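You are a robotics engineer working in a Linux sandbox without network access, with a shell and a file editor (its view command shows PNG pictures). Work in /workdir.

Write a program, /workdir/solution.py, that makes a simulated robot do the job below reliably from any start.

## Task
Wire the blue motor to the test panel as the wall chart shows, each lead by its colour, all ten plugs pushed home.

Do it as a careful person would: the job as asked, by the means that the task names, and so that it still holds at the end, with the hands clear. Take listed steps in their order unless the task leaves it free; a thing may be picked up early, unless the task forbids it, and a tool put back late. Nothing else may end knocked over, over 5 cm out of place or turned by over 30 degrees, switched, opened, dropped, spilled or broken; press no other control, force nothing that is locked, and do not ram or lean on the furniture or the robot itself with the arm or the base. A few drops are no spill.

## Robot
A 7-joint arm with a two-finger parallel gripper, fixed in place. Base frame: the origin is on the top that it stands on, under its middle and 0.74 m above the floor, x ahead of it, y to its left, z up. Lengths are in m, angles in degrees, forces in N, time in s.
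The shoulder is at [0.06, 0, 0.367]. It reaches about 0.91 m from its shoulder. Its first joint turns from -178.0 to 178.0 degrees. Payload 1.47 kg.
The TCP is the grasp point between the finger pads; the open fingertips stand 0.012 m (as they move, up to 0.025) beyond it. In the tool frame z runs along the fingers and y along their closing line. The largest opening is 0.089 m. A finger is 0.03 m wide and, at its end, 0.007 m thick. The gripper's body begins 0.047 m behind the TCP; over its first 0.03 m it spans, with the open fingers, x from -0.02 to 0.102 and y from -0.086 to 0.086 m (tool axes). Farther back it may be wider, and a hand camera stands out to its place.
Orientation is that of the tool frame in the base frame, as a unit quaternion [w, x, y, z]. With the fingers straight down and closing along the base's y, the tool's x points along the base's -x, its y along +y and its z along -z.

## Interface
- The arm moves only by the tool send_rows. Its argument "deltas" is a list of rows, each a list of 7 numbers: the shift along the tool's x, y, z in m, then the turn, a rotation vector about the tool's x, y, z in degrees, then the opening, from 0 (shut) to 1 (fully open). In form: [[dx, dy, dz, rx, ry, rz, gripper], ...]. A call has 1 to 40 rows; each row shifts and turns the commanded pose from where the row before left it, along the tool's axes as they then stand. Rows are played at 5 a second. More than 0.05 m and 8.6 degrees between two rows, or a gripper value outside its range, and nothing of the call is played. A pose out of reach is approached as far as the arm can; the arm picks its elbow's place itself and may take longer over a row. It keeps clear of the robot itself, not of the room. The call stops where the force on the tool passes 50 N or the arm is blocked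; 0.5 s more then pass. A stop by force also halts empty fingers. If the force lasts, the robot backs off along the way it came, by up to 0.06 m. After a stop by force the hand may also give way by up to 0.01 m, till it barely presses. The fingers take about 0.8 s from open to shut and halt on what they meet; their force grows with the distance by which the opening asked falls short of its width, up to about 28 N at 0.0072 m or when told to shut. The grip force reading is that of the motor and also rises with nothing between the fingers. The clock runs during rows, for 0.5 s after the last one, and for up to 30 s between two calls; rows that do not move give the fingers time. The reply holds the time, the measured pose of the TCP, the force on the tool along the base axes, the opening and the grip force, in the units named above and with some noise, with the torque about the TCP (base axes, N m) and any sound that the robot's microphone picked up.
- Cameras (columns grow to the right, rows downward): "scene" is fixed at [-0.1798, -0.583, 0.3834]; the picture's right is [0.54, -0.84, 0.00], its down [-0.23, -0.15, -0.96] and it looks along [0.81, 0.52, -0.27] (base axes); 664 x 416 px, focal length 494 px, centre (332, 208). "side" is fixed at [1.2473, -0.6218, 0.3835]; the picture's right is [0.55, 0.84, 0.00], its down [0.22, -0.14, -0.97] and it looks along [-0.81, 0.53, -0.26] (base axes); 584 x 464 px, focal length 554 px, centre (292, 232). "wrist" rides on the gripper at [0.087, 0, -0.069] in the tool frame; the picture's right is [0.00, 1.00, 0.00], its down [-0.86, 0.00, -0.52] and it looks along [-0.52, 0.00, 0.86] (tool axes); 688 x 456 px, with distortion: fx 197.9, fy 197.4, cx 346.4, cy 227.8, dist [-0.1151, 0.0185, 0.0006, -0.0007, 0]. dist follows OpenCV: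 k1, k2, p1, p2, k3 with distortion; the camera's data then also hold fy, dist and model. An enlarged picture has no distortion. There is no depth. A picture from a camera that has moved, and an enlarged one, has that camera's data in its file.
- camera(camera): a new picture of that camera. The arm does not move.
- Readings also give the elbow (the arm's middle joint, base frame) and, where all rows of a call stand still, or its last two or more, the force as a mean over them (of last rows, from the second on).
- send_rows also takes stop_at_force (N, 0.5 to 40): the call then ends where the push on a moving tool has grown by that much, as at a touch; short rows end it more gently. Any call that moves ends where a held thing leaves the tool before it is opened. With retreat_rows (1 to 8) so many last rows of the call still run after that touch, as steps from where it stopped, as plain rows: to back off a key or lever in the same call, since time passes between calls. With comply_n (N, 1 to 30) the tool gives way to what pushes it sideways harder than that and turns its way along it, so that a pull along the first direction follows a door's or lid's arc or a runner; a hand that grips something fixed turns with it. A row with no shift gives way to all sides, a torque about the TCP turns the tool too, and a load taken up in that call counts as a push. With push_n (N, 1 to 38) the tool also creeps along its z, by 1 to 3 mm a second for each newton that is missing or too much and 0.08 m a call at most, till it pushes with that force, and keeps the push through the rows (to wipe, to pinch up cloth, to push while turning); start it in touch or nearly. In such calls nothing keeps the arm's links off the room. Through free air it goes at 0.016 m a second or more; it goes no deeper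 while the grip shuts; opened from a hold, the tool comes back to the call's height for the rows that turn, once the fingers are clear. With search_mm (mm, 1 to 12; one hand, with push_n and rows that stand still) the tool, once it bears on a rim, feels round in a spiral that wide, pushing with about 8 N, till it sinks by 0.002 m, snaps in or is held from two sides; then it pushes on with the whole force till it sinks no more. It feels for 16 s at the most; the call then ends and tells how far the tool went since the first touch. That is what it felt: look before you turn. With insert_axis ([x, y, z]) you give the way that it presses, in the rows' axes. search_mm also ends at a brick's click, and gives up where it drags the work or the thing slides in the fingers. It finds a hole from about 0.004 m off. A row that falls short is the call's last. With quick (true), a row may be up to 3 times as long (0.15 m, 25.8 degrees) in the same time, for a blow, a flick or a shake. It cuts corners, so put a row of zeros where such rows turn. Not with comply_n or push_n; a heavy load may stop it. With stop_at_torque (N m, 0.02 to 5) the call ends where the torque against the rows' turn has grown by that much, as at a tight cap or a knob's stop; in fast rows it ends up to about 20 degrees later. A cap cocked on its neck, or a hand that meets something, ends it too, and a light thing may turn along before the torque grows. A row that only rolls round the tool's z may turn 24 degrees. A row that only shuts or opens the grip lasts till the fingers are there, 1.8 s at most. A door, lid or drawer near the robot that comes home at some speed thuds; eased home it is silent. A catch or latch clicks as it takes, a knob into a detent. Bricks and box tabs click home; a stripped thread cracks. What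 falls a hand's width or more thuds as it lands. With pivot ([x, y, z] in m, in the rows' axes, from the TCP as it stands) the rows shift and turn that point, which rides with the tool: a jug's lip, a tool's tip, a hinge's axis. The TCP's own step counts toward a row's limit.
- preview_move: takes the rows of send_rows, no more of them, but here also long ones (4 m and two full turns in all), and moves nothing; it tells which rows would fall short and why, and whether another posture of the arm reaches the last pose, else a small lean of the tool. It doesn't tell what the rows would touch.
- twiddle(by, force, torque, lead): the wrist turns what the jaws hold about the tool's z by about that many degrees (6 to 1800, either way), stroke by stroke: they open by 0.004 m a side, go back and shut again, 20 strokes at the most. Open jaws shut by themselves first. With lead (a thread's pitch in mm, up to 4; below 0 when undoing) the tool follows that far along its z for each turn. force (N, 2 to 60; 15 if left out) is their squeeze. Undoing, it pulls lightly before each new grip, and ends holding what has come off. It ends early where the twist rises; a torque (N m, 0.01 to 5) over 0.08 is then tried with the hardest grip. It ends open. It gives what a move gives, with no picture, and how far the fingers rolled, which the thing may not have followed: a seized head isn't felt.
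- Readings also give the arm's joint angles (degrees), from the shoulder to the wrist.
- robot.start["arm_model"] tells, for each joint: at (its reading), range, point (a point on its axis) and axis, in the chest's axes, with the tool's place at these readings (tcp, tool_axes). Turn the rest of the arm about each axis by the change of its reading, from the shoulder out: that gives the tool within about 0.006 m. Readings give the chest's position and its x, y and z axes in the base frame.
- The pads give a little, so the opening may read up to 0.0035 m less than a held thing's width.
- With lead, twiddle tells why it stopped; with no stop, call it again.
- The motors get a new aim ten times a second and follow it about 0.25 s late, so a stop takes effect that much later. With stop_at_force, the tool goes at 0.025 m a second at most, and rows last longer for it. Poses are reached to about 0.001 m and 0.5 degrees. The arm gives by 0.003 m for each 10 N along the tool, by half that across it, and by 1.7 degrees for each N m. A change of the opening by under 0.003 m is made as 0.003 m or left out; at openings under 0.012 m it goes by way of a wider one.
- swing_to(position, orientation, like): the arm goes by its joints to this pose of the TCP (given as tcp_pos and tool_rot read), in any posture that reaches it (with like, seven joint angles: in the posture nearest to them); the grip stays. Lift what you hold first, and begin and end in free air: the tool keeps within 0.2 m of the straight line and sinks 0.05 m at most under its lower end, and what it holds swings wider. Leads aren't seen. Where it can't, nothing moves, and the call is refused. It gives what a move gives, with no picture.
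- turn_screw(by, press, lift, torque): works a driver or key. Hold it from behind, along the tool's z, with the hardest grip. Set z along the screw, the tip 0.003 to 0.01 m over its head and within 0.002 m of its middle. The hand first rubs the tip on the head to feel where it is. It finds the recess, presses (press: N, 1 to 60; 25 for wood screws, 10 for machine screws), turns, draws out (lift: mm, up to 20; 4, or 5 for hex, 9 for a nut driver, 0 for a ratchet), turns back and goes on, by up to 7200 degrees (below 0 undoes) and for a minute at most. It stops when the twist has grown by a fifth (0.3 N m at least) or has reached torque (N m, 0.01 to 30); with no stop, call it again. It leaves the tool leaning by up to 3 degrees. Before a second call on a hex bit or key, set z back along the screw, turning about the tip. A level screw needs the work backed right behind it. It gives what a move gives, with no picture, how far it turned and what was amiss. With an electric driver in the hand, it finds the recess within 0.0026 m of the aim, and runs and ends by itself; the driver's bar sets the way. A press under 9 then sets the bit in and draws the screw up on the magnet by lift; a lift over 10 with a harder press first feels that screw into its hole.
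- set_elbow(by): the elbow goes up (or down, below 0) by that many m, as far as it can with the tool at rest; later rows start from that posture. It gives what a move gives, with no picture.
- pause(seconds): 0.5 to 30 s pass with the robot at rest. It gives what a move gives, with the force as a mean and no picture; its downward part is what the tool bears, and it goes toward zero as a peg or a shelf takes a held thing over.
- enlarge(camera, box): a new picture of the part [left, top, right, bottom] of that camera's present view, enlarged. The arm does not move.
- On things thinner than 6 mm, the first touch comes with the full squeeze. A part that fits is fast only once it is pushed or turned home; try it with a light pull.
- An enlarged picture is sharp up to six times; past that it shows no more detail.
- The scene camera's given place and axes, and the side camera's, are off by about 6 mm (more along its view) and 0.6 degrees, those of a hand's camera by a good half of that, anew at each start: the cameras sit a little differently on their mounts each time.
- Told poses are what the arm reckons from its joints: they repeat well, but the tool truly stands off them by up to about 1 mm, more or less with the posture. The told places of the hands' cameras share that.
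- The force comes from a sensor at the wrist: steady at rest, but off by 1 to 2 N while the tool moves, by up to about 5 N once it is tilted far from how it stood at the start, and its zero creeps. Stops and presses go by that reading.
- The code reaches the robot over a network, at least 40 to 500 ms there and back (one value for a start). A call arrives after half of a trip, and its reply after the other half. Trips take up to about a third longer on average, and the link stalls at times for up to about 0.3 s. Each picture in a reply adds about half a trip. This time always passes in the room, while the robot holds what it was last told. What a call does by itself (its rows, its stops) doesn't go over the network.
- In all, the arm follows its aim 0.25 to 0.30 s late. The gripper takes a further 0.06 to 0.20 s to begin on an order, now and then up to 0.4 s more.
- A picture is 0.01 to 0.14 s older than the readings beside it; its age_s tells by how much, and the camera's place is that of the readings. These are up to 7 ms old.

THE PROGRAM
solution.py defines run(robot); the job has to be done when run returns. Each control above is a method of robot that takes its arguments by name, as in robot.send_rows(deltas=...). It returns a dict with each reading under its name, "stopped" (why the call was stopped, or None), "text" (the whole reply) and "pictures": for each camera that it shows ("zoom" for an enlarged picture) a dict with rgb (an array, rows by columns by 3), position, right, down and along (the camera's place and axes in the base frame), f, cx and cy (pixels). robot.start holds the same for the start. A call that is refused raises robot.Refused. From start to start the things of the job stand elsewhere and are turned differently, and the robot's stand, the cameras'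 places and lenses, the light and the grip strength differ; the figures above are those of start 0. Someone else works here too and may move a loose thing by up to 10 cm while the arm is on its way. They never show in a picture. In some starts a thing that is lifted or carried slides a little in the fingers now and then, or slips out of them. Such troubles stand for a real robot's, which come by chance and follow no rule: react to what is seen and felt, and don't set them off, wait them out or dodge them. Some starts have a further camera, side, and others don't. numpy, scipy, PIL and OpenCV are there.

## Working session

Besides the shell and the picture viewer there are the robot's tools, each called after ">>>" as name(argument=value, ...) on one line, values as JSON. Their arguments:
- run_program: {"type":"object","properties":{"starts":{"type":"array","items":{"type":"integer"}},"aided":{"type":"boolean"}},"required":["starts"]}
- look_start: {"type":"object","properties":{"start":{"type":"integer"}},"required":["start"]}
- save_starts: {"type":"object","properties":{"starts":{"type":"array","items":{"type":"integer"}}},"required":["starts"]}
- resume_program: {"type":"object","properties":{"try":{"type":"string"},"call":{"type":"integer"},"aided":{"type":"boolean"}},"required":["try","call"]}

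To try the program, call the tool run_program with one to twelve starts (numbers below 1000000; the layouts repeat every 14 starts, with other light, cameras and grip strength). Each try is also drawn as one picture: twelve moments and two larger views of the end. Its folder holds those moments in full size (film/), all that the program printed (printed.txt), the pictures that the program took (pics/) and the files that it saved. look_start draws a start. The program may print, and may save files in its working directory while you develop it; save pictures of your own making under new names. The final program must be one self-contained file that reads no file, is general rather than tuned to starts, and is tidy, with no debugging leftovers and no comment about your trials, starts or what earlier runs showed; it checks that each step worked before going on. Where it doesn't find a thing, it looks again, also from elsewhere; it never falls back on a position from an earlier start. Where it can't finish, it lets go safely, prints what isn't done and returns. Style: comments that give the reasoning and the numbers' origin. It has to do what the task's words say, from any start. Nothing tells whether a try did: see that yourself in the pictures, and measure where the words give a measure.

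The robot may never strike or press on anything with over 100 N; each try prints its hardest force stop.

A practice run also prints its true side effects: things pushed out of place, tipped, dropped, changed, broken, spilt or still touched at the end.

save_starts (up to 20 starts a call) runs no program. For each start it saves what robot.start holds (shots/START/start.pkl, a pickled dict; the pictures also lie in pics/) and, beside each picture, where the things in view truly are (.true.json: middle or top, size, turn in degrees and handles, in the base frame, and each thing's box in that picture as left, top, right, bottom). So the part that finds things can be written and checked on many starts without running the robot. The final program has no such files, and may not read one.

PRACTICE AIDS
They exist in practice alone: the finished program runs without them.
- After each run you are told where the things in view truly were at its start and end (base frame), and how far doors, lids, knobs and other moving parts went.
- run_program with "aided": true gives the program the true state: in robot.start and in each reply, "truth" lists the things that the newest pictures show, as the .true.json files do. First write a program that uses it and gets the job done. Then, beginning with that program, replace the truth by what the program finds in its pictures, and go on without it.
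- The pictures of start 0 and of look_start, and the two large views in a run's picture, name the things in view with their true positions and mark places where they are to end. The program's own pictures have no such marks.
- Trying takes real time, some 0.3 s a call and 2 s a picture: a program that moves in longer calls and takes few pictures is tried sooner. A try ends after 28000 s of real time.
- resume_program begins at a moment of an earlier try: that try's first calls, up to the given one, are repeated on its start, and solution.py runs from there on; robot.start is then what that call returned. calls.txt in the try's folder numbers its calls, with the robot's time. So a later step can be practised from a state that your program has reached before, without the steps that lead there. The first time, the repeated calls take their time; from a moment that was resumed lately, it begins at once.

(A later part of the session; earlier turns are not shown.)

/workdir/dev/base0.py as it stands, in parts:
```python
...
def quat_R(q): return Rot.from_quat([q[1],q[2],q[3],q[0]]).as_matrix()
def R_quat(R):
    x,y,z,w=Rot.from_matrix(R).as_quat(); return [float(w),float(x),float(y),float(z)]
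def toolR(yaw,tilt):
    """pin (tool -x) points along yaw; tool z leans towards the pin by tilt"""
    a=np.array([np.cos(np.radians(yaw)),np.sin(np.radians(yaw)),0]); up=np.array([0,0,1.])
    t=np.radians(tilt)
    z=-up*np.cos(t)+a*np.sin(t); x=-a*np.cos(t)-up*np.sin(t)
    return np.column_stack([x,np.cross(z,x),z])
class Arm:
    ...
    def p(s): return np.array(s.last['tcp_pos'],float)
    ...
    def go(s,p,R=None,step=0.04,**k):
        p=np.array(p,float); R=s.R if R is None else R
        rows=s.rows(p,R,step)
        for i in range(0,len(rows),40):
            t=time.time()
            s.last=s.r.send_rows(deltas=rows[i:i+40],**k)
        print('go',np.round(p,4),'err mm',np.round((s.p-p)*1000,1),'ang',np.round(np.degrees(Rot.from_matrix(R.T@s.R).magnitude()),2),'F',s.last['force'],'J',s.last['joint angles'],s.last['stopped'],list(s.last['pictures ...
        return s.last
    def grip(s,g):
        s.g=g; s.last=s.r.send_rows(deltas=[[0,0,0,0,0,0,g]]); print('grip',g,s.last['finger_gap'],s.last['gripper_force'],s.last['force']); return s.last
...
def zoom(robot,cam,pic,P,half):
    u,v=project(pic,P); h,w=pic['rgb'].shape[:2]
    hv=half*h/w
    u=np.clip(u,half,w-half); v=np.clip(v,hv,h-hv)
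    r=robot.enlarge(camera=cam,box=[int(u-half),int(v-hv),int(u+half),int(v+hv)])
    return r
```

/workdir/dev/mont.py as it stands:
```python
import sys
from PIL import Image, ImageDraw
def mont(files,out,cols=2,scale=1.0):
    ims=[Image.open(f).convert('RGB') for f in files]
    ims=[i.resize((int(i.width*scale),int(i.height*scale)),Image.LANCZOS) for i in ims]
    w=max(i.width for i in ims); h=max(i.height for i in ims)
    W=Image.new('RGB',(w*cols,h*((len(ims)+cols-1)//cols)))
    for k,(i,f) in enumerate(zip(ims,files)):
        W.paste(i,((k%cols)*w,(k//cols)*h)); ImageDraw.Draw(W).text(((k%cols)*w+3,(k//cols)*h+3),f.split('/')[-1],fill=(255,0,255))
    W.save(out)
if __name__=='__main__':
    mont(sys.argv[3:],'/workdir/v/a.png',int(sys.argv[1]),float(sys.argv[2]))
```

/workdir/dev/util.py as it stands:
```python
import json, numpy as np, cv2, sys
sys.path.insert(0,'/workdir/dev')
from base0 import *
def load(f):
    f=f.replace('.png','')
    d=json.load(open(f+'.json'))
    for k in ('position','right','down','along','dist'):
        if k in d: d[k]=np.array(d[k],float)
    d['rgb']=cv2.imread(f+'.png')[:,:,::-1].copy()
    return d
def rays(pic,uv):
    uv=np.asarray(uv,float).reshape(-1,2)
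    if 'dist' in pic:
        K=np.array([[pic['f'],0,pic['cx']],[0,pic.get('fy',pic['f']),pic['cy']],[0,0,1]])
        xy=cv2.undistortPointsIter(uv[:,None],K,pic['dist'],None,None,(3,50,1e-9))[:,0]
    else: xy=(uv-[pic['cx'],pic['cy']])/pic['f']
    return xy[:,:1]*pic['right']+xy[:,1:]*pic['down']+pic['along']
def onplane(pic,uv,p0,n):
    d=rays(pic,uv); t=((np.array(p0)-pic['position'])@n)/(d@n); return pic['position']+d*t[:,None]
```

View /workdir/v/a.png

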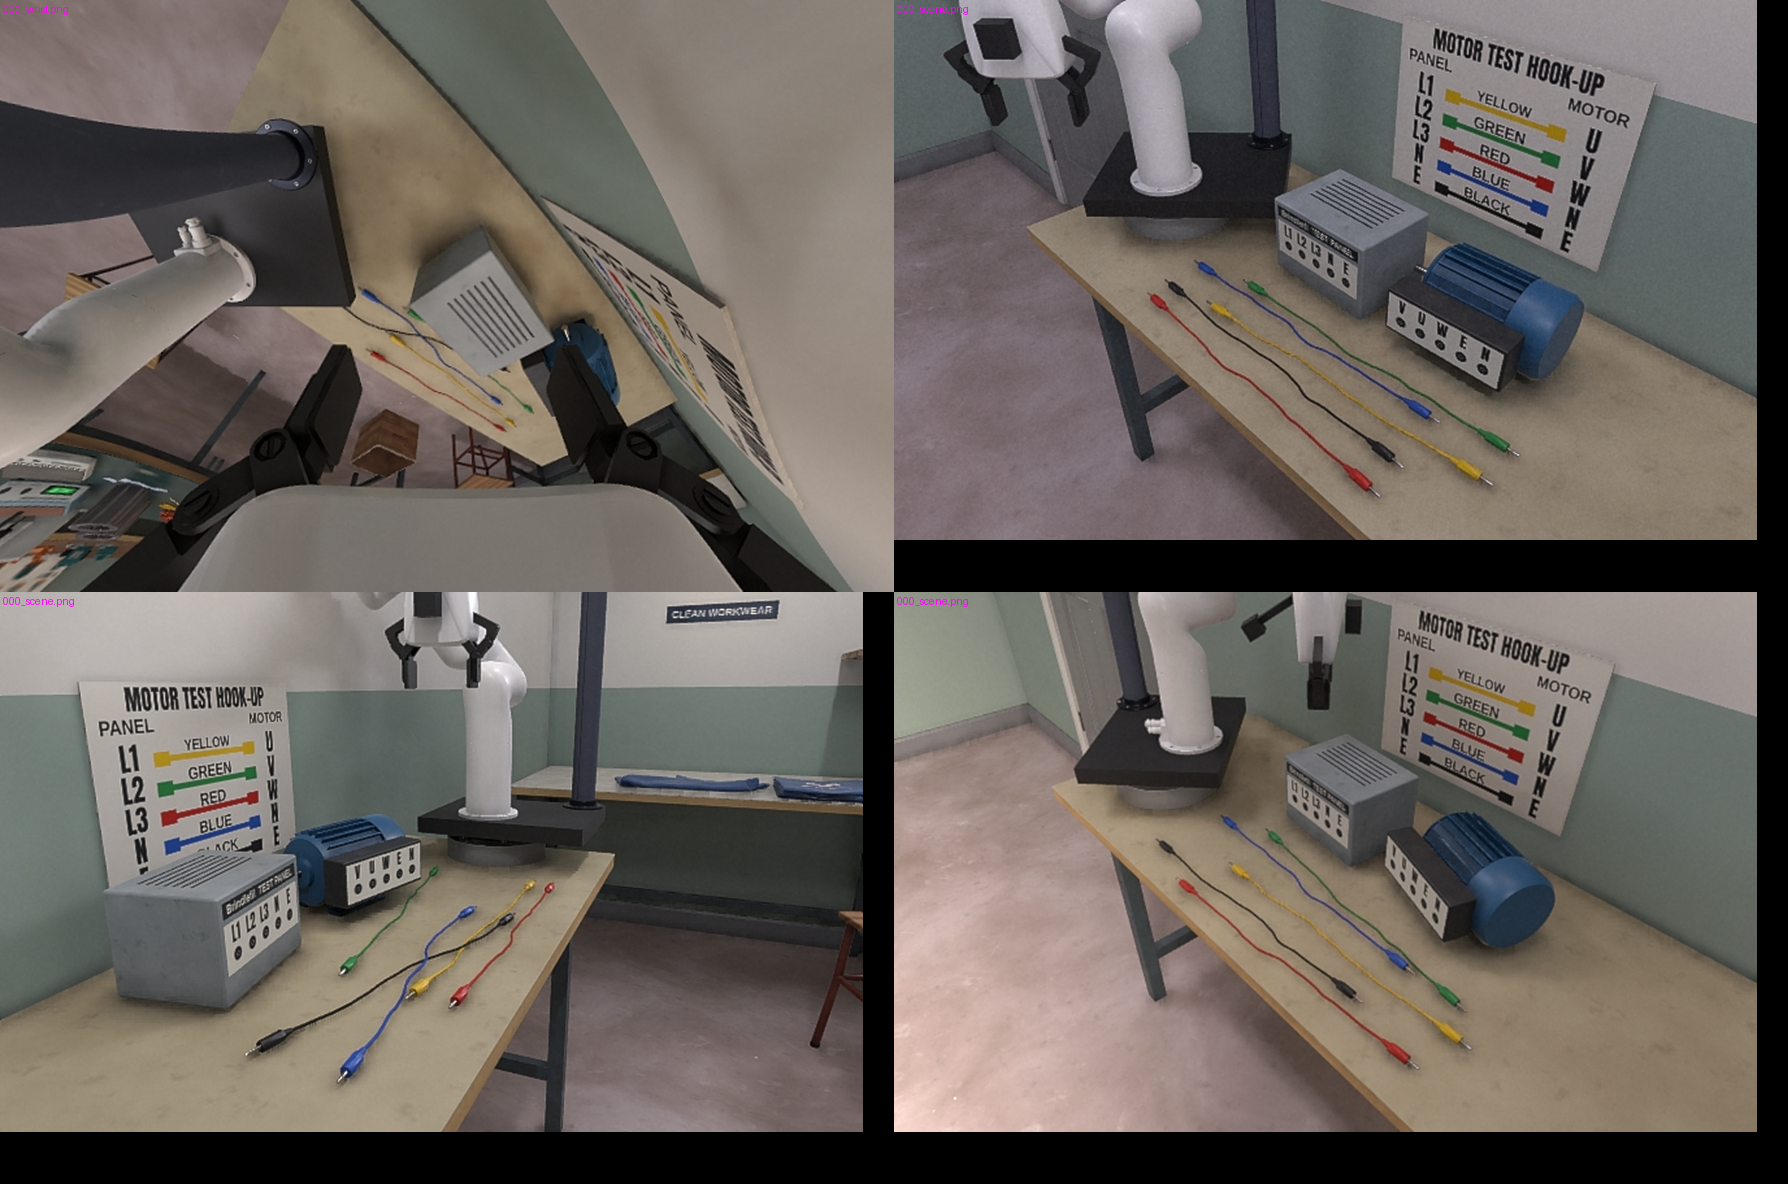

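```bash
cd /workdir
cat >> dev/base0.py <<'EOF'

class Kin:
    def __init__(s,start):
        m=start['arm_model']; c=np.array(start['chest position']); A=np.array(start['chest axes']).T
        s.at=np.radians(m['at']); s.lim=np.radians(m['range'])
        s.pt=np.array(m['point'])@A.T+c; ax=np.array(m['axis'])@A.T; s.ax=ax/np.linalg.norm(ax,axis=1)[:,None]
        s.p0=np.array(start['tcp_pos']); s.R0=quat_R(start['tool_rot'])
    def fk(s,q):
        R=np.eye(3); t=np.zeros(3); pts=[]; axs=[]
        for i in range(7):
            pts.append(R@s.pt[i]+t); axs.append(R@s.ax[i])
            Q=cv2.Rodrigues(s.ax[i]*(q[i]-s.at[i]))[0]
            t=t+R@(s.pt[i]-Q@s.pt[i]); R=R@Q
        return R@s.p0+t,R@s.R0,np.array(pts),np.array(axs)
    def ik(s,p,R,q0,j3=0.):
        q=np.array(q0,float); q[2]=j3; idx=[0,1,3,4,5,6]
        for it in range(80):
            P,Q,pts,axs=s.fk(q)
            e=np.r_[p-P,0.3*cv2.Rodrigues(R@Q.T)[0].ravel()]
            if np.linalg.norm(e)<2e-4: return q
            J=np.r_[np.cross(axs,P-pts).T,0.3*axs.T][:,idx]
            d=J.T@np.linalg.solve(J@J.T+1e-4*np.eye(6),e)
            q[idx]+=d*min(1,0.4/np.abs(d).max())
        return None
    def natural(s,p,R,j3=0.):
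        az=np.arctan2(p[1],p[0]-0.06); yaw=np.arctan2(R[1,0],R[0,0])
        j7=(az-yaw+np.pi)%(2*np.pi)-np.pi
        return s.ik(np.array(p),R,[az-j3,0.2,j3,1.4,0,1.2,j7],j3)
def swing(a,kin,p,R,j3=0.):
    q=kin.natural(p,R,j3)
    a.last=a.r.swing_to(position=[float(v) for v in p],orientation=R_quat(R),like=[float(v) for v in np.degrees(q)])
    print('swing',np.round(np.degrees(q),1),a.last['joint angles'],np.round((a.p-p)*1000,1),a.last['clock'])
EOF
python3 - <<'EOF'
import sys; sys.path.insert(0,'/workdir/dev')
from util import *
np.set_printoptions(precision=1,suppress=True)
st=pickle.load(open('shots/0/start.pkl','rb')); k=Kin(st)
P,Q,pts,_=k.fk(np.radians([-156.8, -58.7, 125.1, 92.9, 65.1, 70.6, 36.1])); print(P*1000, pts*1000)
for r in [0.14,0.16,0.18,0.2,0.25,0.3,0.5,0.65,0.7,0.72,0.74,0.76,0.78,0.8]:
  for yaw,tilt in [(180 if r<0.55 else 20,12),(90,12)]:
    q=k.natural([0.06+r,0,0.026],toolR(yaw,tilt)); print(r,yaw,None if q is None else np.degrees(q), None if q is None else k.fk(q)[2][5]*1000)
EOF
cat > dev/e2.py <<'EOF'
def run(robot):
    a=Arm(robot); kin=Kin(robot.start)
    T=12
    c=np.array([0.353,-0.157,0.0065]); yaw=180.
    R=toolR(yaw,T); d=np.array([np.cos(np.radians(yaw)),np.sin(np.radians(yaw)),0])
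    c=np.array([0.244,-0.191,0.0065]); yaw=np.degrees(np.arctan2(-0.003,-0.027)); R=toolR(yaw,T); d=np.array([np.cos(np.radians(yaw)),np.sin(np.radians(yaw)),0])
    g=c-d*0.012
    swing(a,kin,g+[0,0,0.15],R)
    a.grip(0.35)
    a.go(g+[0,0,0.06],R)
    pic=robot.camera(camera='wrist')['pictures']['wrist']
    zoom(robot,'wrist',pic,c,90)
    a.go(g+[0,0,0.028],R)
    zoom(robot,'scene',robot.start['pictures']['scene'],c,56)
    a.go(g+[0,0,0.012],R,step=0.002,stop_at_force=3)
    print(a.last['text'])
    a.go(a.p+[0,0,0.0025],R)
    a.grip(0)
    a.last=robot.pause(seconds=0.5); print(a.last['force'],a.last['finger_gap'],a.last['gripper_force'],a.p)
    zoom(robot,'scene',robot.start['pictures']['scene'],c,56)
    tip=a.p+R@[-0.02,0,0.018]
    zoom(robot,'wrist',robot.camera(camera='wrist')['pictures']['wrist'],tip,80)
    a.go(a.p+[0,0,0.08],R)
    zoom(robot,'scene',robot.start['pictures']['scene'],a.p,56)
    R2=toolR(88,T)
    a.go([0.38,-0.1,0.082],R2,step=0.02)
    pic=robot.camera(camera='wrist')['pictures']['wrist']
    r=zoom(robot,'wrist',pic,a.p+R2@[-0.02,0,0.018],80)
    zoom(robot,'scene',robot.start['pictures']['scene'],a.p,56)
    r=robot.camera(camera='scene')
    print([t for t in r['truth'] if 'blue plug' in t['name']])
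EOF
cat dev/base0.py dev/e2.py > solution.py
```

```text
[ 620.1 -129.3  100.5] [[  59.9    0.   367.1]
 [  59.9    0.   367.1]
 [ 290.1   98.6  519.3]
 [ 321.4   65.3  493.6]
 [ 575.1 -134.   354.7]
 [ 575.1 -134.   354.7]
 [ 620.  -168.2  245.2]]
0.14 180 [  0.   16.1   0.  179.   -0.   -3.2   0. ] [176.9   0.1 283.2]
0.14 90 [  4.7  17.6   0.  168.9 122.   14.1 -28.1] [235.9  14.4 281.3]
0.16 180 [  0.   16.    0.  175.8  -0.    0.1  -0. ] [196.9   0.1 283.2]
0.16 90 [  5.5  17.9   0.  166.9 116.2  13.3 -21.2] [247.6  18.1 282.1]
0.18 180 [  0.   16.3   0.  172.5  -0.    3.1  -0. ] [216.8   0.1 283.2]
0.18 90 [  6.   18.3   0.  164.9 110.2  12.6 -14.6] [259.2  20.8 282.6]
0.2 180 [  0.   17.    0.  169.   -0.    5.9  -0. ] [236.9   0.1 283.2]
0.2 90 [  6.1  18.8   0.  162.9 103.6  12.2  -7.8] [270.4  22.4 283. ]
0.25 180 [  0.   19.7   0.  160.1  -0.   12.2  -0. ] [286.9   0.1 283.2]
0.25 90 [  5.3  20.6   0.  157.7  87.   11.9   8.5] [298.9  22.3 283. ]
0.3 180 [  0.   23.2   0.  150.7  -0.   18.   -0. ] [336.9   0.1 283.2]
0.3 90 [  3.6  23.    0.  151.9  70.4  12.7  23.6] [329.7  16.9 281.9]
0.5 180 [  0.   43.7   0.  106.7  -0.   41.5  -0. ] [536.9   0.2 283.2]
0.5 90 [ -2.2  39.6   0.  117.3  27.8  26.3  62.4] [492.7 -16.8 274.8]
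0.65 20 [ -0.5  55.1   0.   90.4  10.4  23.7 150.3] [588.3  -4.4 253.8]
0.65 90 [-3.2 61.3  0.  74.2 16.6 46.4 75.1] [636.7 -32.1 271.5]
0.7 20 [ -0.8  63.9   0.   72.7   7.9  32.5 152.9] [637.9  -7.8 253.5]
0.7 90 [-3.4 75.3  0.  47.6 14.  58.7 79.1] [685.5 -37.1 270.5]
0.72 20 [ -0.9  68.5   0.   63.7   7.1  36.9 153.8] [657.6  -9.  253.4]
0.72 90 None None
0.74 20 [ -0.9  74.5   0.   52.    6.3  42.5 154.8] [677.6 -10.2 253.3]
0.74 90 None None
0.76 20 [ -1.1  86.2   0.   29.9   5.4  52.9 156. ] [697.4 -11.9 253.1]
0.76 90 None None
0.78 20 None None
0.78 90 None None
0.8 20 None None
0.8 90 None None
```

>>> run_program(starts=[0], aided=true)

```text
start 0: the program ran to its end; ended at 27 s after 21 calls; force stops 0; side effects: hk blue lead a is still touched; picture: runs/003_start0/film.png
truly, at the start (base frame, m): red test lead middle [0.574, -0.255, 0.003]; red plug middle [0.344, -0.266, 0.006], turned -88.0 degrees; red plug middle [0.805, -0.252, 0.006], turned -98.0 degrees; black test lead middle [0.504, -0.243, 0.005]; black plug middle [0.273, -0.239, 0.006], turned 90.0 degrees; black plug middle [0.733, -0.268, 0.006], turned -91.0 degrees; yellow test lead middle [0.584, -0.173, 0.003]; yellow plug middle [0.353, -0.157, 0.006], turned -105.0 degrees; yellow plug middle [0.814, -0.177, 0.006], turned -150.0 degrees; blue test lead middle [0.473, -0.173, 0.004]; blue plug middle [0.244, -0.191, 0.006], turned 92.0 degrees; blue plug middle [0.699, -0.129, 0.006], turned -79.0 degrees; green test lead middle [0.618, -0.063, 0.003]; green plug middle [0.386, -0.038, 0.006], turned -153.0 degrees; green plug middle [0.85, -0.086, 0.006], turned -116.0 degrees
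truly, at the end (base frame, m): red test lead middle [0.574, -0.255, 0.003]; red plug middle [0.344, -0.266, 0.006], turned -88.0 degrees; red plug middle [0.805, -0.252, 0.006], turned -98.0 degrees; black test lead middle [0.504, -0.243, 0.005]; black plug middle [0.273, -0.239, 0.006], turned 90.0 degrees; black plug middle [0.733, -0.268, 0.006], turned -91.0 degrees; yellow test lead middle [0.584, -0.173, 0.003]; yellow plug middle [0.353, -0.157, 0.007], turned -90.0 degrees; yellow plug middle [0.814, -0.177, 0.007], turned -88.0 degrees; blue test lead middle [0.517, -0.169, 0.017]; blue plug middle [0.38, -0.087, 0.059], turned 7.0 degrees; blue plug middle [0.734, -0.126, 0.007], turned -74.0 degrees; green test lead middle [0.618, -0.063, 0.003]; green plug middle [0.386, -0.038, 0.006], turned -153.0 degrees; green plug middle [0.85, -0.086, 0.006], turned -116.0 degrees; grey test panel middle [0.35, 0.065, 0.07], turned -2.0 degrees
swing [-39.1 -11.9   0.  160.9 -13.2  40.2 -34.7] [-39.2, -12.0, -0.2, 161.1, -13.3, 40.0, -34.7] [-0.3  0.1 -0.2] 4.2
grip 0.35 0.0308 0.1 [0.0, -0.2, -0.1]
go [ 0.2559 -0.1897  0.0665] err mm [-0.4  0.3 -0.2] ang 0.43 F [0.0, 0.1, -0.1] J [-40.1, 10.2, -2.3, 159.7, -25.8, 20.3, -23.9] None [] t 7.5 0.8
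go [ 0.2559 -0.1897  0.0345] err mm [ 0.5 -0.8  0.2] ang 0.39 F [0.1, -0.1, -0.1] J [-37.1, 18.8, -6.7, 157.6, -33.0, 13.4, -17.3] None [] t 10.1 0.6
go [ 0.2559 -0.1897  0.0185] err mm [0.8 0.3 9.2] ang 0.37 F [-0.4, 0.2, 0.9] J [-36.3, 20.6, -7.5, 157.2, -33.6, 12.0, -16.0] stopped in row 6: the force on the tool changed by as much as was asked; the commanded pose now lies on the row's line, as far along as the tool got [] t 12.8 1.0
clock: 12.8
tcp_pos: [0.2567, -0.1894, 0.0277]
tool_rot: [0.007, 0.993, 0.052, -0.104]
force: [-0.4, 0.2, 0.9]
torque: [0.03, 0.02, 0.0]
finger_gap: 0.0308
gripper_force: 0.6
joint angles: [-36.3, 20.6, -7.5, 157.2, -33.6, 12.0, -16.0]
elbow: [0.1781, -0.095, 0.623]
joints allow a turn about the tool's z of: [270.0, -180.0]
chest position: [-0.0001, -0.0, 0.3671]
chest axes: [[1.0, 0.0, 0.0], [0.0, 1.0, 0.0], [0.0, 0.0, 1.0]]
stopped in row 6: the force on the tool changed by as much as was asked; the commanded pose now lies on the row's line, as far along as the tool got
go [ 0.2567 -0.1894  0.0302] err mm [-1.5  0.5 -0.2] ang 0.1 F [-0.1, -0.1, 0.0] J [-37.3, 19.9, -6.8, 157.5, -33.0, 12.4, -17.3] None [] t 13.9 0.6
grip 0 0.0132 27.6 [-0.1, -0.2, 0.0]
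[-0.1, -0.2, -0.1] 0.0132 28.1 [ 0.2559 -0.1897  0.0301]
go [ 0.2559 -0.1897  0.1101] err mm [-1.1  0.5 -0.3] ang 0.1 F [0.3, 0.0, -0.3] J [-42.1, -1.3, 1.4, 161.6, -17.8, 29.1, -30.8] None [] t 20.0 2.0
go [ 0.38  -0.1    0.082] err mm [0.8 0.7 0.3] ang 0.6 F [0.0, -0.3, -0.2] J [-28.6, 12.4, 8.5, 151.8, 25.9, 21.7, 46.8] None [] t 24.1 6.9
[{'name': 'blue plug', 'centre': [0.38, -0.087, 0.059], 'size': [0.013, 0.013, 0.06], 'yaw': 7.0, 'tilt': 90, 'foot_top_z': [0.052, 0.065]}, {'name': 'blue plug', 'centre': [0.734, -0.126, 0.007], 'size': [0.013, 0.013, 0.06], 'yaw': -74.0, 'tilt': 90, 'foot_top_z': [-0.003, 0.016]}]
```

```bash
cd /workdir/runs/003_start0/pics; ls *.png; python3 /workdir/dev/mont.py 3 1 $(ls *_zoom.png) $(ls *scene.png | tail -1)
```

```text
000_scene.png
000_side.png
000_wrist.png
005_wrist.png
006_zoom.png
008_zoom.png
014_zoom.png
015_wrist.png
017_zoom.png
019_zoom.png
022_wrist.png
023_zoom.png
024_zoom.png
025_scene.png
```

View /workdir/v/a.png

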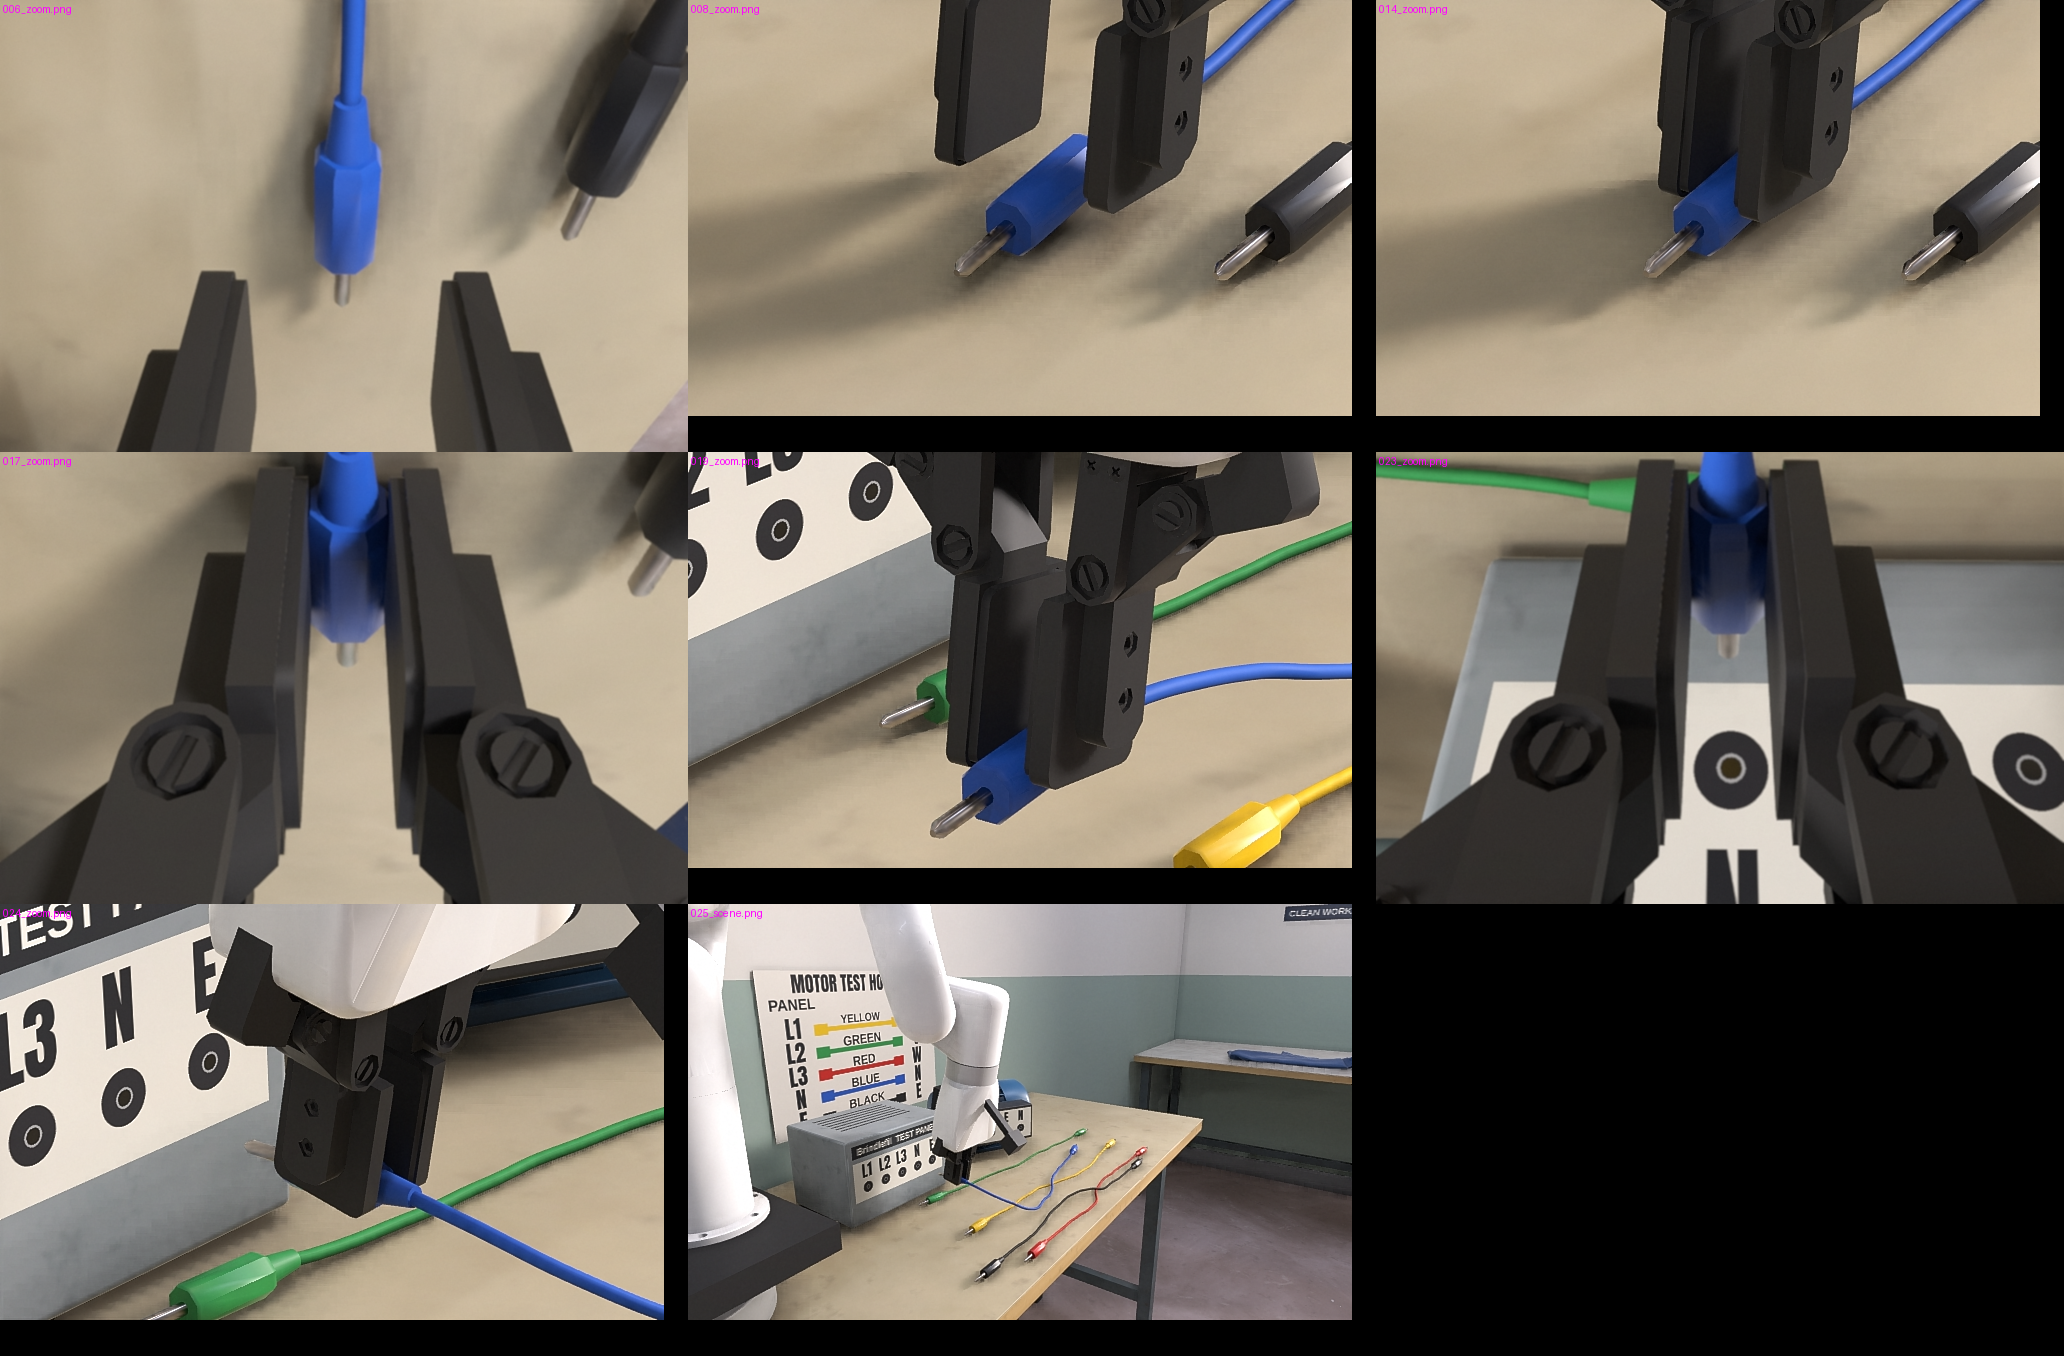

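```bash
cd /workdir; cat > dev/e3.py <<'EOF'
def step(a,d,**k):
    v=a.R.T@np.array(d)
    a.last=a.r.send_rows(deltas=[[*map(float,v),0,0,0,a.g]],**k)
    print(np.round(a.p*1000,1),a.last['force'],a.last['torque'],a.last['finger_gap'],a.last['stopped'],[l for l in a.last['text'].split('\n') if 'sound' in l or 'hear' in l or 'click' in l])
def run(robot):
    a=Arm(robot); a.g=0
    d=np.array([np.cos(np.radians(88)),np.sin(np.radians(88)),0])
    step(a,d*0.04+[0,0,0.001])
    pic=robot.camera(camera='wrist')['pictures']['wrist']
    tip=lambda:a.p+a.R@[-0.03,0,0.025]
    zoom(robot,'wrist',pic,tip(),57)
    sc=robot.camera(camera='side')['pictures']['side']
    zoom(robot,'side',sc,tip(),49)
    for i in range(22):
        step(a,d*0.0015)
        if i in (6,21):
            pic=robot.camera(camera='wrist')['pictures']['wrist']
            zoom(robot,'wrist',pic,tip(),57)
            zoom(robot,'side',sc,tip(),49)
    print(a.last['text'])
EOF
cat dev/base0.py dev/e3.py > solution.py
```

```text
(no output)
```

>>> resume_program(try="003_start0", call=21, aided=true)

```text
start 0: the program ran to its end; ended at 59 s after 33 calls; force stops 0; side effects: hk blue lead a is still touched; picture: runs/004_start0/film.png
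truly, at the start (base frame, m): red test lead middle [0.574, -0.255, 0.003]; red plug middle [0.344, -0.266, 0.006], turned -88.0 degrees; red plug middle [0.805, -0.252, 0.006], turned -98.0 degrees; black test lead middle [0.504, -0.243, 0.005]; black plug middle [0.273, -0.239, 0.006], turned 90.0 degrees; black plug middle [0.733, -0.268, 0.006], turned -91.0 degrees; yellow test lead middle [0.584, -0.173, 0.003]; yellow plug middle [0.353, -0.157, 0.006], turned -105.0 degrees; yellow plug middle [0.814, -0.177, 0.006], turned -150.0 degrees; blue test lead middle [0.473, -0.173, 0.004]; blue plug middle [0.244, -0.191, 0.006], turned 92.0 degrees; blue plug middle [0.699, -0.129, 0.006], turned -79.0 degrees; green test lead middle [0.618, -0.063, 0.003]; green plug middle [0.386, -0.038, 0.006], turned -153.0 degrees; green plug middle [0.85, -0.086, 0.006], turned -116.0 degrees
truly, at the end (base frame, m): red test lead middle [0.574, -0.255, 0.003]; red plug middle [0.344, -0.266, 0.006], turned -88.0 degrees; red plug middle [0.805, -0.252, 0.006], turned -98.0 degrees; black test lead middle [0.504, -0.243, 0.005]; black plug middle [0.273, -0.239, 0.006], turned 90.0 degrees; black plug middle [0.733, -0.268, 0.006], turned -91.0 degrees; yellow test lead middle [0.584, -0.173, 0.003]; yellow plug middle [0.353, -0.157, 0.007], turned -90.0 degrees; yellow plug middle [0.814, -0.177, 0.007], turned -88.0 degrees; blue test lead middle [0.517, -0.146, 0.018]; blue plug middle [0.381, -0.029, 0.061], turned 123.0 degrees; blue plug middle [0.733, -0.121, 0.007], turned -75.0 degrees; green test lead middle [0.618, -0.063, 0.003]; green plug middle [0.386, -0.038, 0.006], turned -153.0 degrees; green plug middle [0.85, -0.086, 0.006], turned -116.0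 degrees; grey test panel middle [0.35, 0.065, 0.07], turned -2.0 degrees
[381.2 -59.7  83.6] [0.0, -0.1, 0.1] [0.01, 0.01, 0.01] 0.0132 None []
[381.9 -58.6  83.5] [0.0, -0.3, -0.3] [0.04, 0.0, 0.01] 0.0132 None []
[382.2 -57.4  83.6] [0.0, -0.3, -0.3] [0.04, 0.01, 0.01] 0.0128 None []
[382.1 -54.8  83.4] [0.1, -0.2, -0.2] [0.04, 0.02, 0.01] 0.0128 None []
[382.5 -53.6  83.3] [0.1, -0.5, -0.3] [0.04, 0.01, 0.0] 0.0128 None []
[382.8 -53.6  84. ] [-0.3, -3.3, -1.0] [-0.04, 0.03, 0.03] 0.0128 None []
[382.6 -53.5  84.1] [-0.3, -5.1, -1.3] [-0.14, 0.03, 0.02] 0.0128 None []
[382.5 -53.5  84.3] [-1.3, -7.6, -0.7] [-0.16, 0.04, 0.05] 0.0128 None []
[382.4 -53.3  84.5] [-1.6, -12.2, -1.4] [-0.29, 0.05, 0.06] 0.0128 None []
[382.4 -53.3  84.5] [-3.3, -15.3, 0.8] [-0.27, 0.05, 0.1] 0.0128 None []
[382.2 -53.3  84.6] [-4.2, -18.3, 1.0] [-0.33, 0.07, 0.14] 0.0128 None []
[382.2 -53.2  84.7] [-5.0, -21.3, 0.8] [-0.42, 0.09, 0.16] 0.0132 None []
[382.1 -53.   84.9] [-5.3, -25.6, 0.2] [-0.54, 0.1, 0.17] 0.0132 None []
[382.4 -51.8  85.6] [-5.8, -26.6, 1.1] [-0.57, 0.11, 0.19] 0.0132 None []
[382.3 -51.4  85.6] [-6.2, -27.3, 2.1] [-0.53, 0.13, 0.21] 0.0132 None []
[382.2 -50.   86.2] [-5.3, -27.6, 1.4] [-0.6, 0.11, 0.16] 0.0132 None []
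[382.3 -49.3  85.9] [-5.8, -29.3, 2.1] [-0.61, 0.13, 0.17] 0.0132 None []
[382.4 -48.1  86.3] [-6.2, -31.1, 2.0] [-0.64, 0.16, 0.18] 0.0132 None []
[382.4 -47.5  86.4] [-6.4, -32.2, 2.1] [-0.68, 0.15, 0.18] 0.0132 None []
[381.3 -32.4  84.9] [-4.3, -4.2, 4.4] [0.18, 0.05, 0.09] 0.0132 None []
[381.2 -32.5  84.8] [-4.4, -7.5, 3.4] [-0.02, 0.09, 0.11] 0.0132 None []
[381.2 -31.4  84.8] [-4.8, -8.9, 3.7] [-0.06, 0.09, 0.11] 0.0128 None []
[381.2 -30.9  84.8] [-5.0, -10.9, 3.4] [-0.11, 0.09, 0.11] 0.0128 None []
clock: 56.7
tcp_pos: [0.3812, -0.0309, 0.0848]
tool_rot: [0.072, -0.691, 0.716, 0.073]
force: [-5.0, -10.9, 3.4]
torque: [-0.11, 0.09, 0.11]
finger_gap: 0.0128
gripper_force: 28.0
joint angles: [-21.7, 9.9, 13.7, 155.7, 30.3, 18.6, 54.9]
elbow: [0.1581, -0.0251, 0.647]
joints allow a turn about the tool's z of: [130.0, -300.0]
chest position: [-0.0001, -0.0, 0.3671]
chest axes: [[1.0, 0.0, 0.0], [0.0, 1.0, 0.0], [0.0, 0.0, 1.0]]
```

```bash
cd /workdir/runs/004_start0/pics; python3 /workdir/dev/mont.py 2 1 $(ls *_zoom.png | tail -6)
```

```text
(no output)
```

View /workdir/v/a.png

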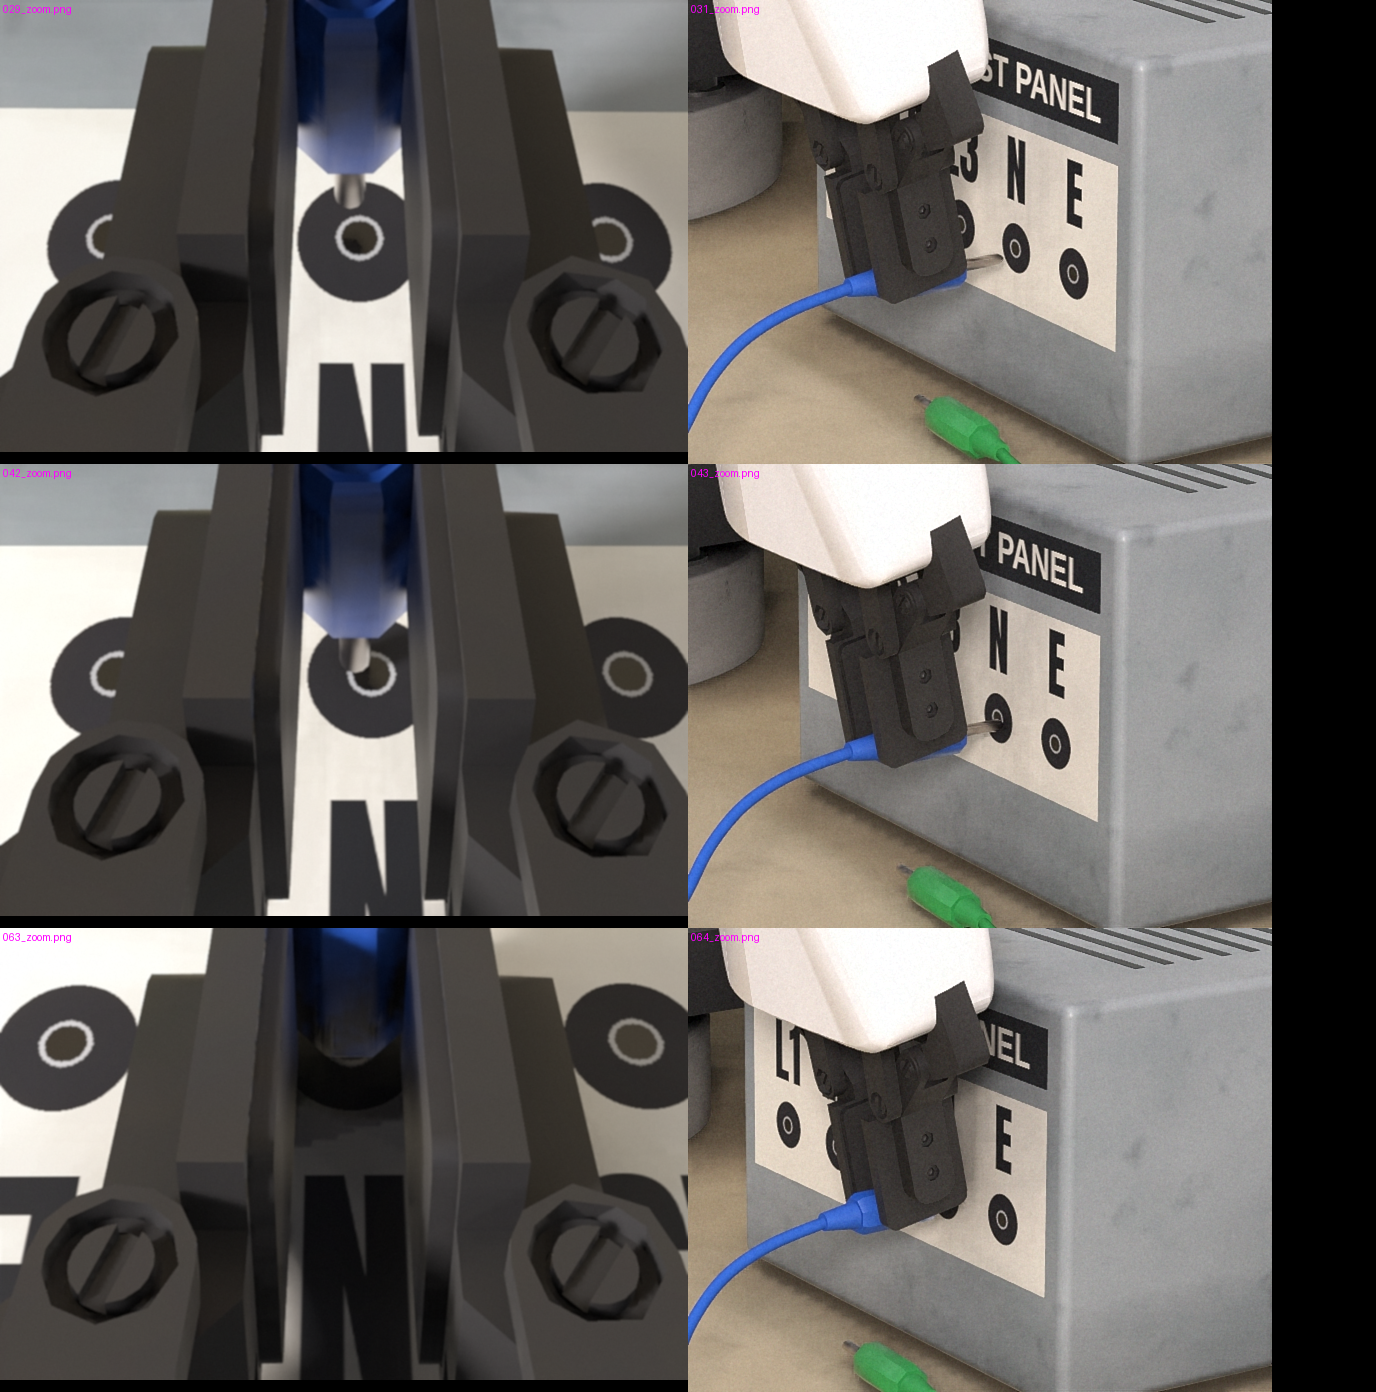

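```bash
cd /workdir; cat >> dev/base0.py <<'EOF'

class Arm2(Arm):
    """keeps the commanded pose"""
    def __init__(s,robot):
        super().__init__(robot); s.cp=s.p; s.cR=s.R; s.quiet=False
    def go(s,p,R=None,step=0.04,**k):
        p=np.array(p,float); R=s.cR if R is None else R
        rows=s.rows(p,R,step,p0=s.cp,R0=s.cR)
        for i in range(0,len(rows),40):
            s.last=s.r.send_rows(deltas=rows[i:i+40],**k)
        s.cp,s.cR=p,R
        if s.last['stopped']: s.cp=s.p
        if not s.quiet: s.show()
        return s.last
    def show(s,tag=''):
        print(tag,np.round(s.p*1000,1),'err',np.round((s.p-s.cp)*1000,1),np.round(np.degrees(Rot.from_matrix(s.R@s.cR.T).as_rotvec()),1),s.last['force'],s.last['finger_gap'],(s.last['stopped'] or '')[:30],[l for l in s.last['text'].split('\n')[8:] if not l.startswith(('chest','elbow','joint'))])
    def swing(s,kin,p,R,j3=0.):
        swing(s,kin,np.array(p),R,j3); s.cp,s.cR=np.array(p),R
EOF
cat > dev/e4.py <<'EOF'
def run(robot):
    a=Arm2(robot); kin=Kin(robot.start); a.quiet=True
    T=6
    c=np.array([0.244,-0.191,0.0065]); yaw=np.degrees(np.arctan2(-0.003,-0.027)); R=toolR(yaw,T); d=np.array([np.cos(np.radians(yaw)),np.sin(np.radians(yaw)),0])
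    g=c-d*0.014
    a.swing(kin,g+[0,0,0.15],R)
    a.grip(0.30)
    a.go(g+[0,0,0.026],R); a.show()
    a.go(g+[0,0,0.012],R,step=0.002,stop_at_force=3); a.show()
    a.go(a.p+[0,0,0.0012],R); a.show()
    a.grip(0); a.show()
    p0=a.p; off=a.R.T@(c-p0); print('centre in tool',off)
    a.go(a.cp+[0,0,0.08],R)
    R2=toolR(88,T); d=np.array([np.cos(np.radians(88)),np.sin(np.radians(88)),0])
    S=np.array([0.3815,-0.0112,0.0603])
    goal=S-d*0.030-R2@off
    a.go(goal-d*0.04,R2,step=0.02); a.show()
    a.go(goal-d*0.006,R2,step=0.01); a.show()
    pic=robot.start['pictures']['wrist']
    robot.enlarge(camera='wrist',box=[290,260,404,336])
    sc=robot.start['pictures']['side']
    zoom(robot,'side',sc,S,49)
    for i in range(19):
        a.go(a.cp+d*0.002); a.show()
        if i==2: robot.enlarge(camera='wrist',box=[290,260,404,336])
    robot.enlarge(camera='wrist',box=[290,260,404,336])
    zoom(robot,'side',sc,S,49)
    a.go(a.p); a.show()
    a.grip(0.25); a.show()
    a.go(a.cp+[0,0,0.03]);a.show()
    zoom(robot,'side',sc,S,49)
    robot.enlarge(camera='wrist',box=[290,200,404,276])
EOF
cat dev/base0.py dev/e4.py > solution.py
```

```text
(no output)
```

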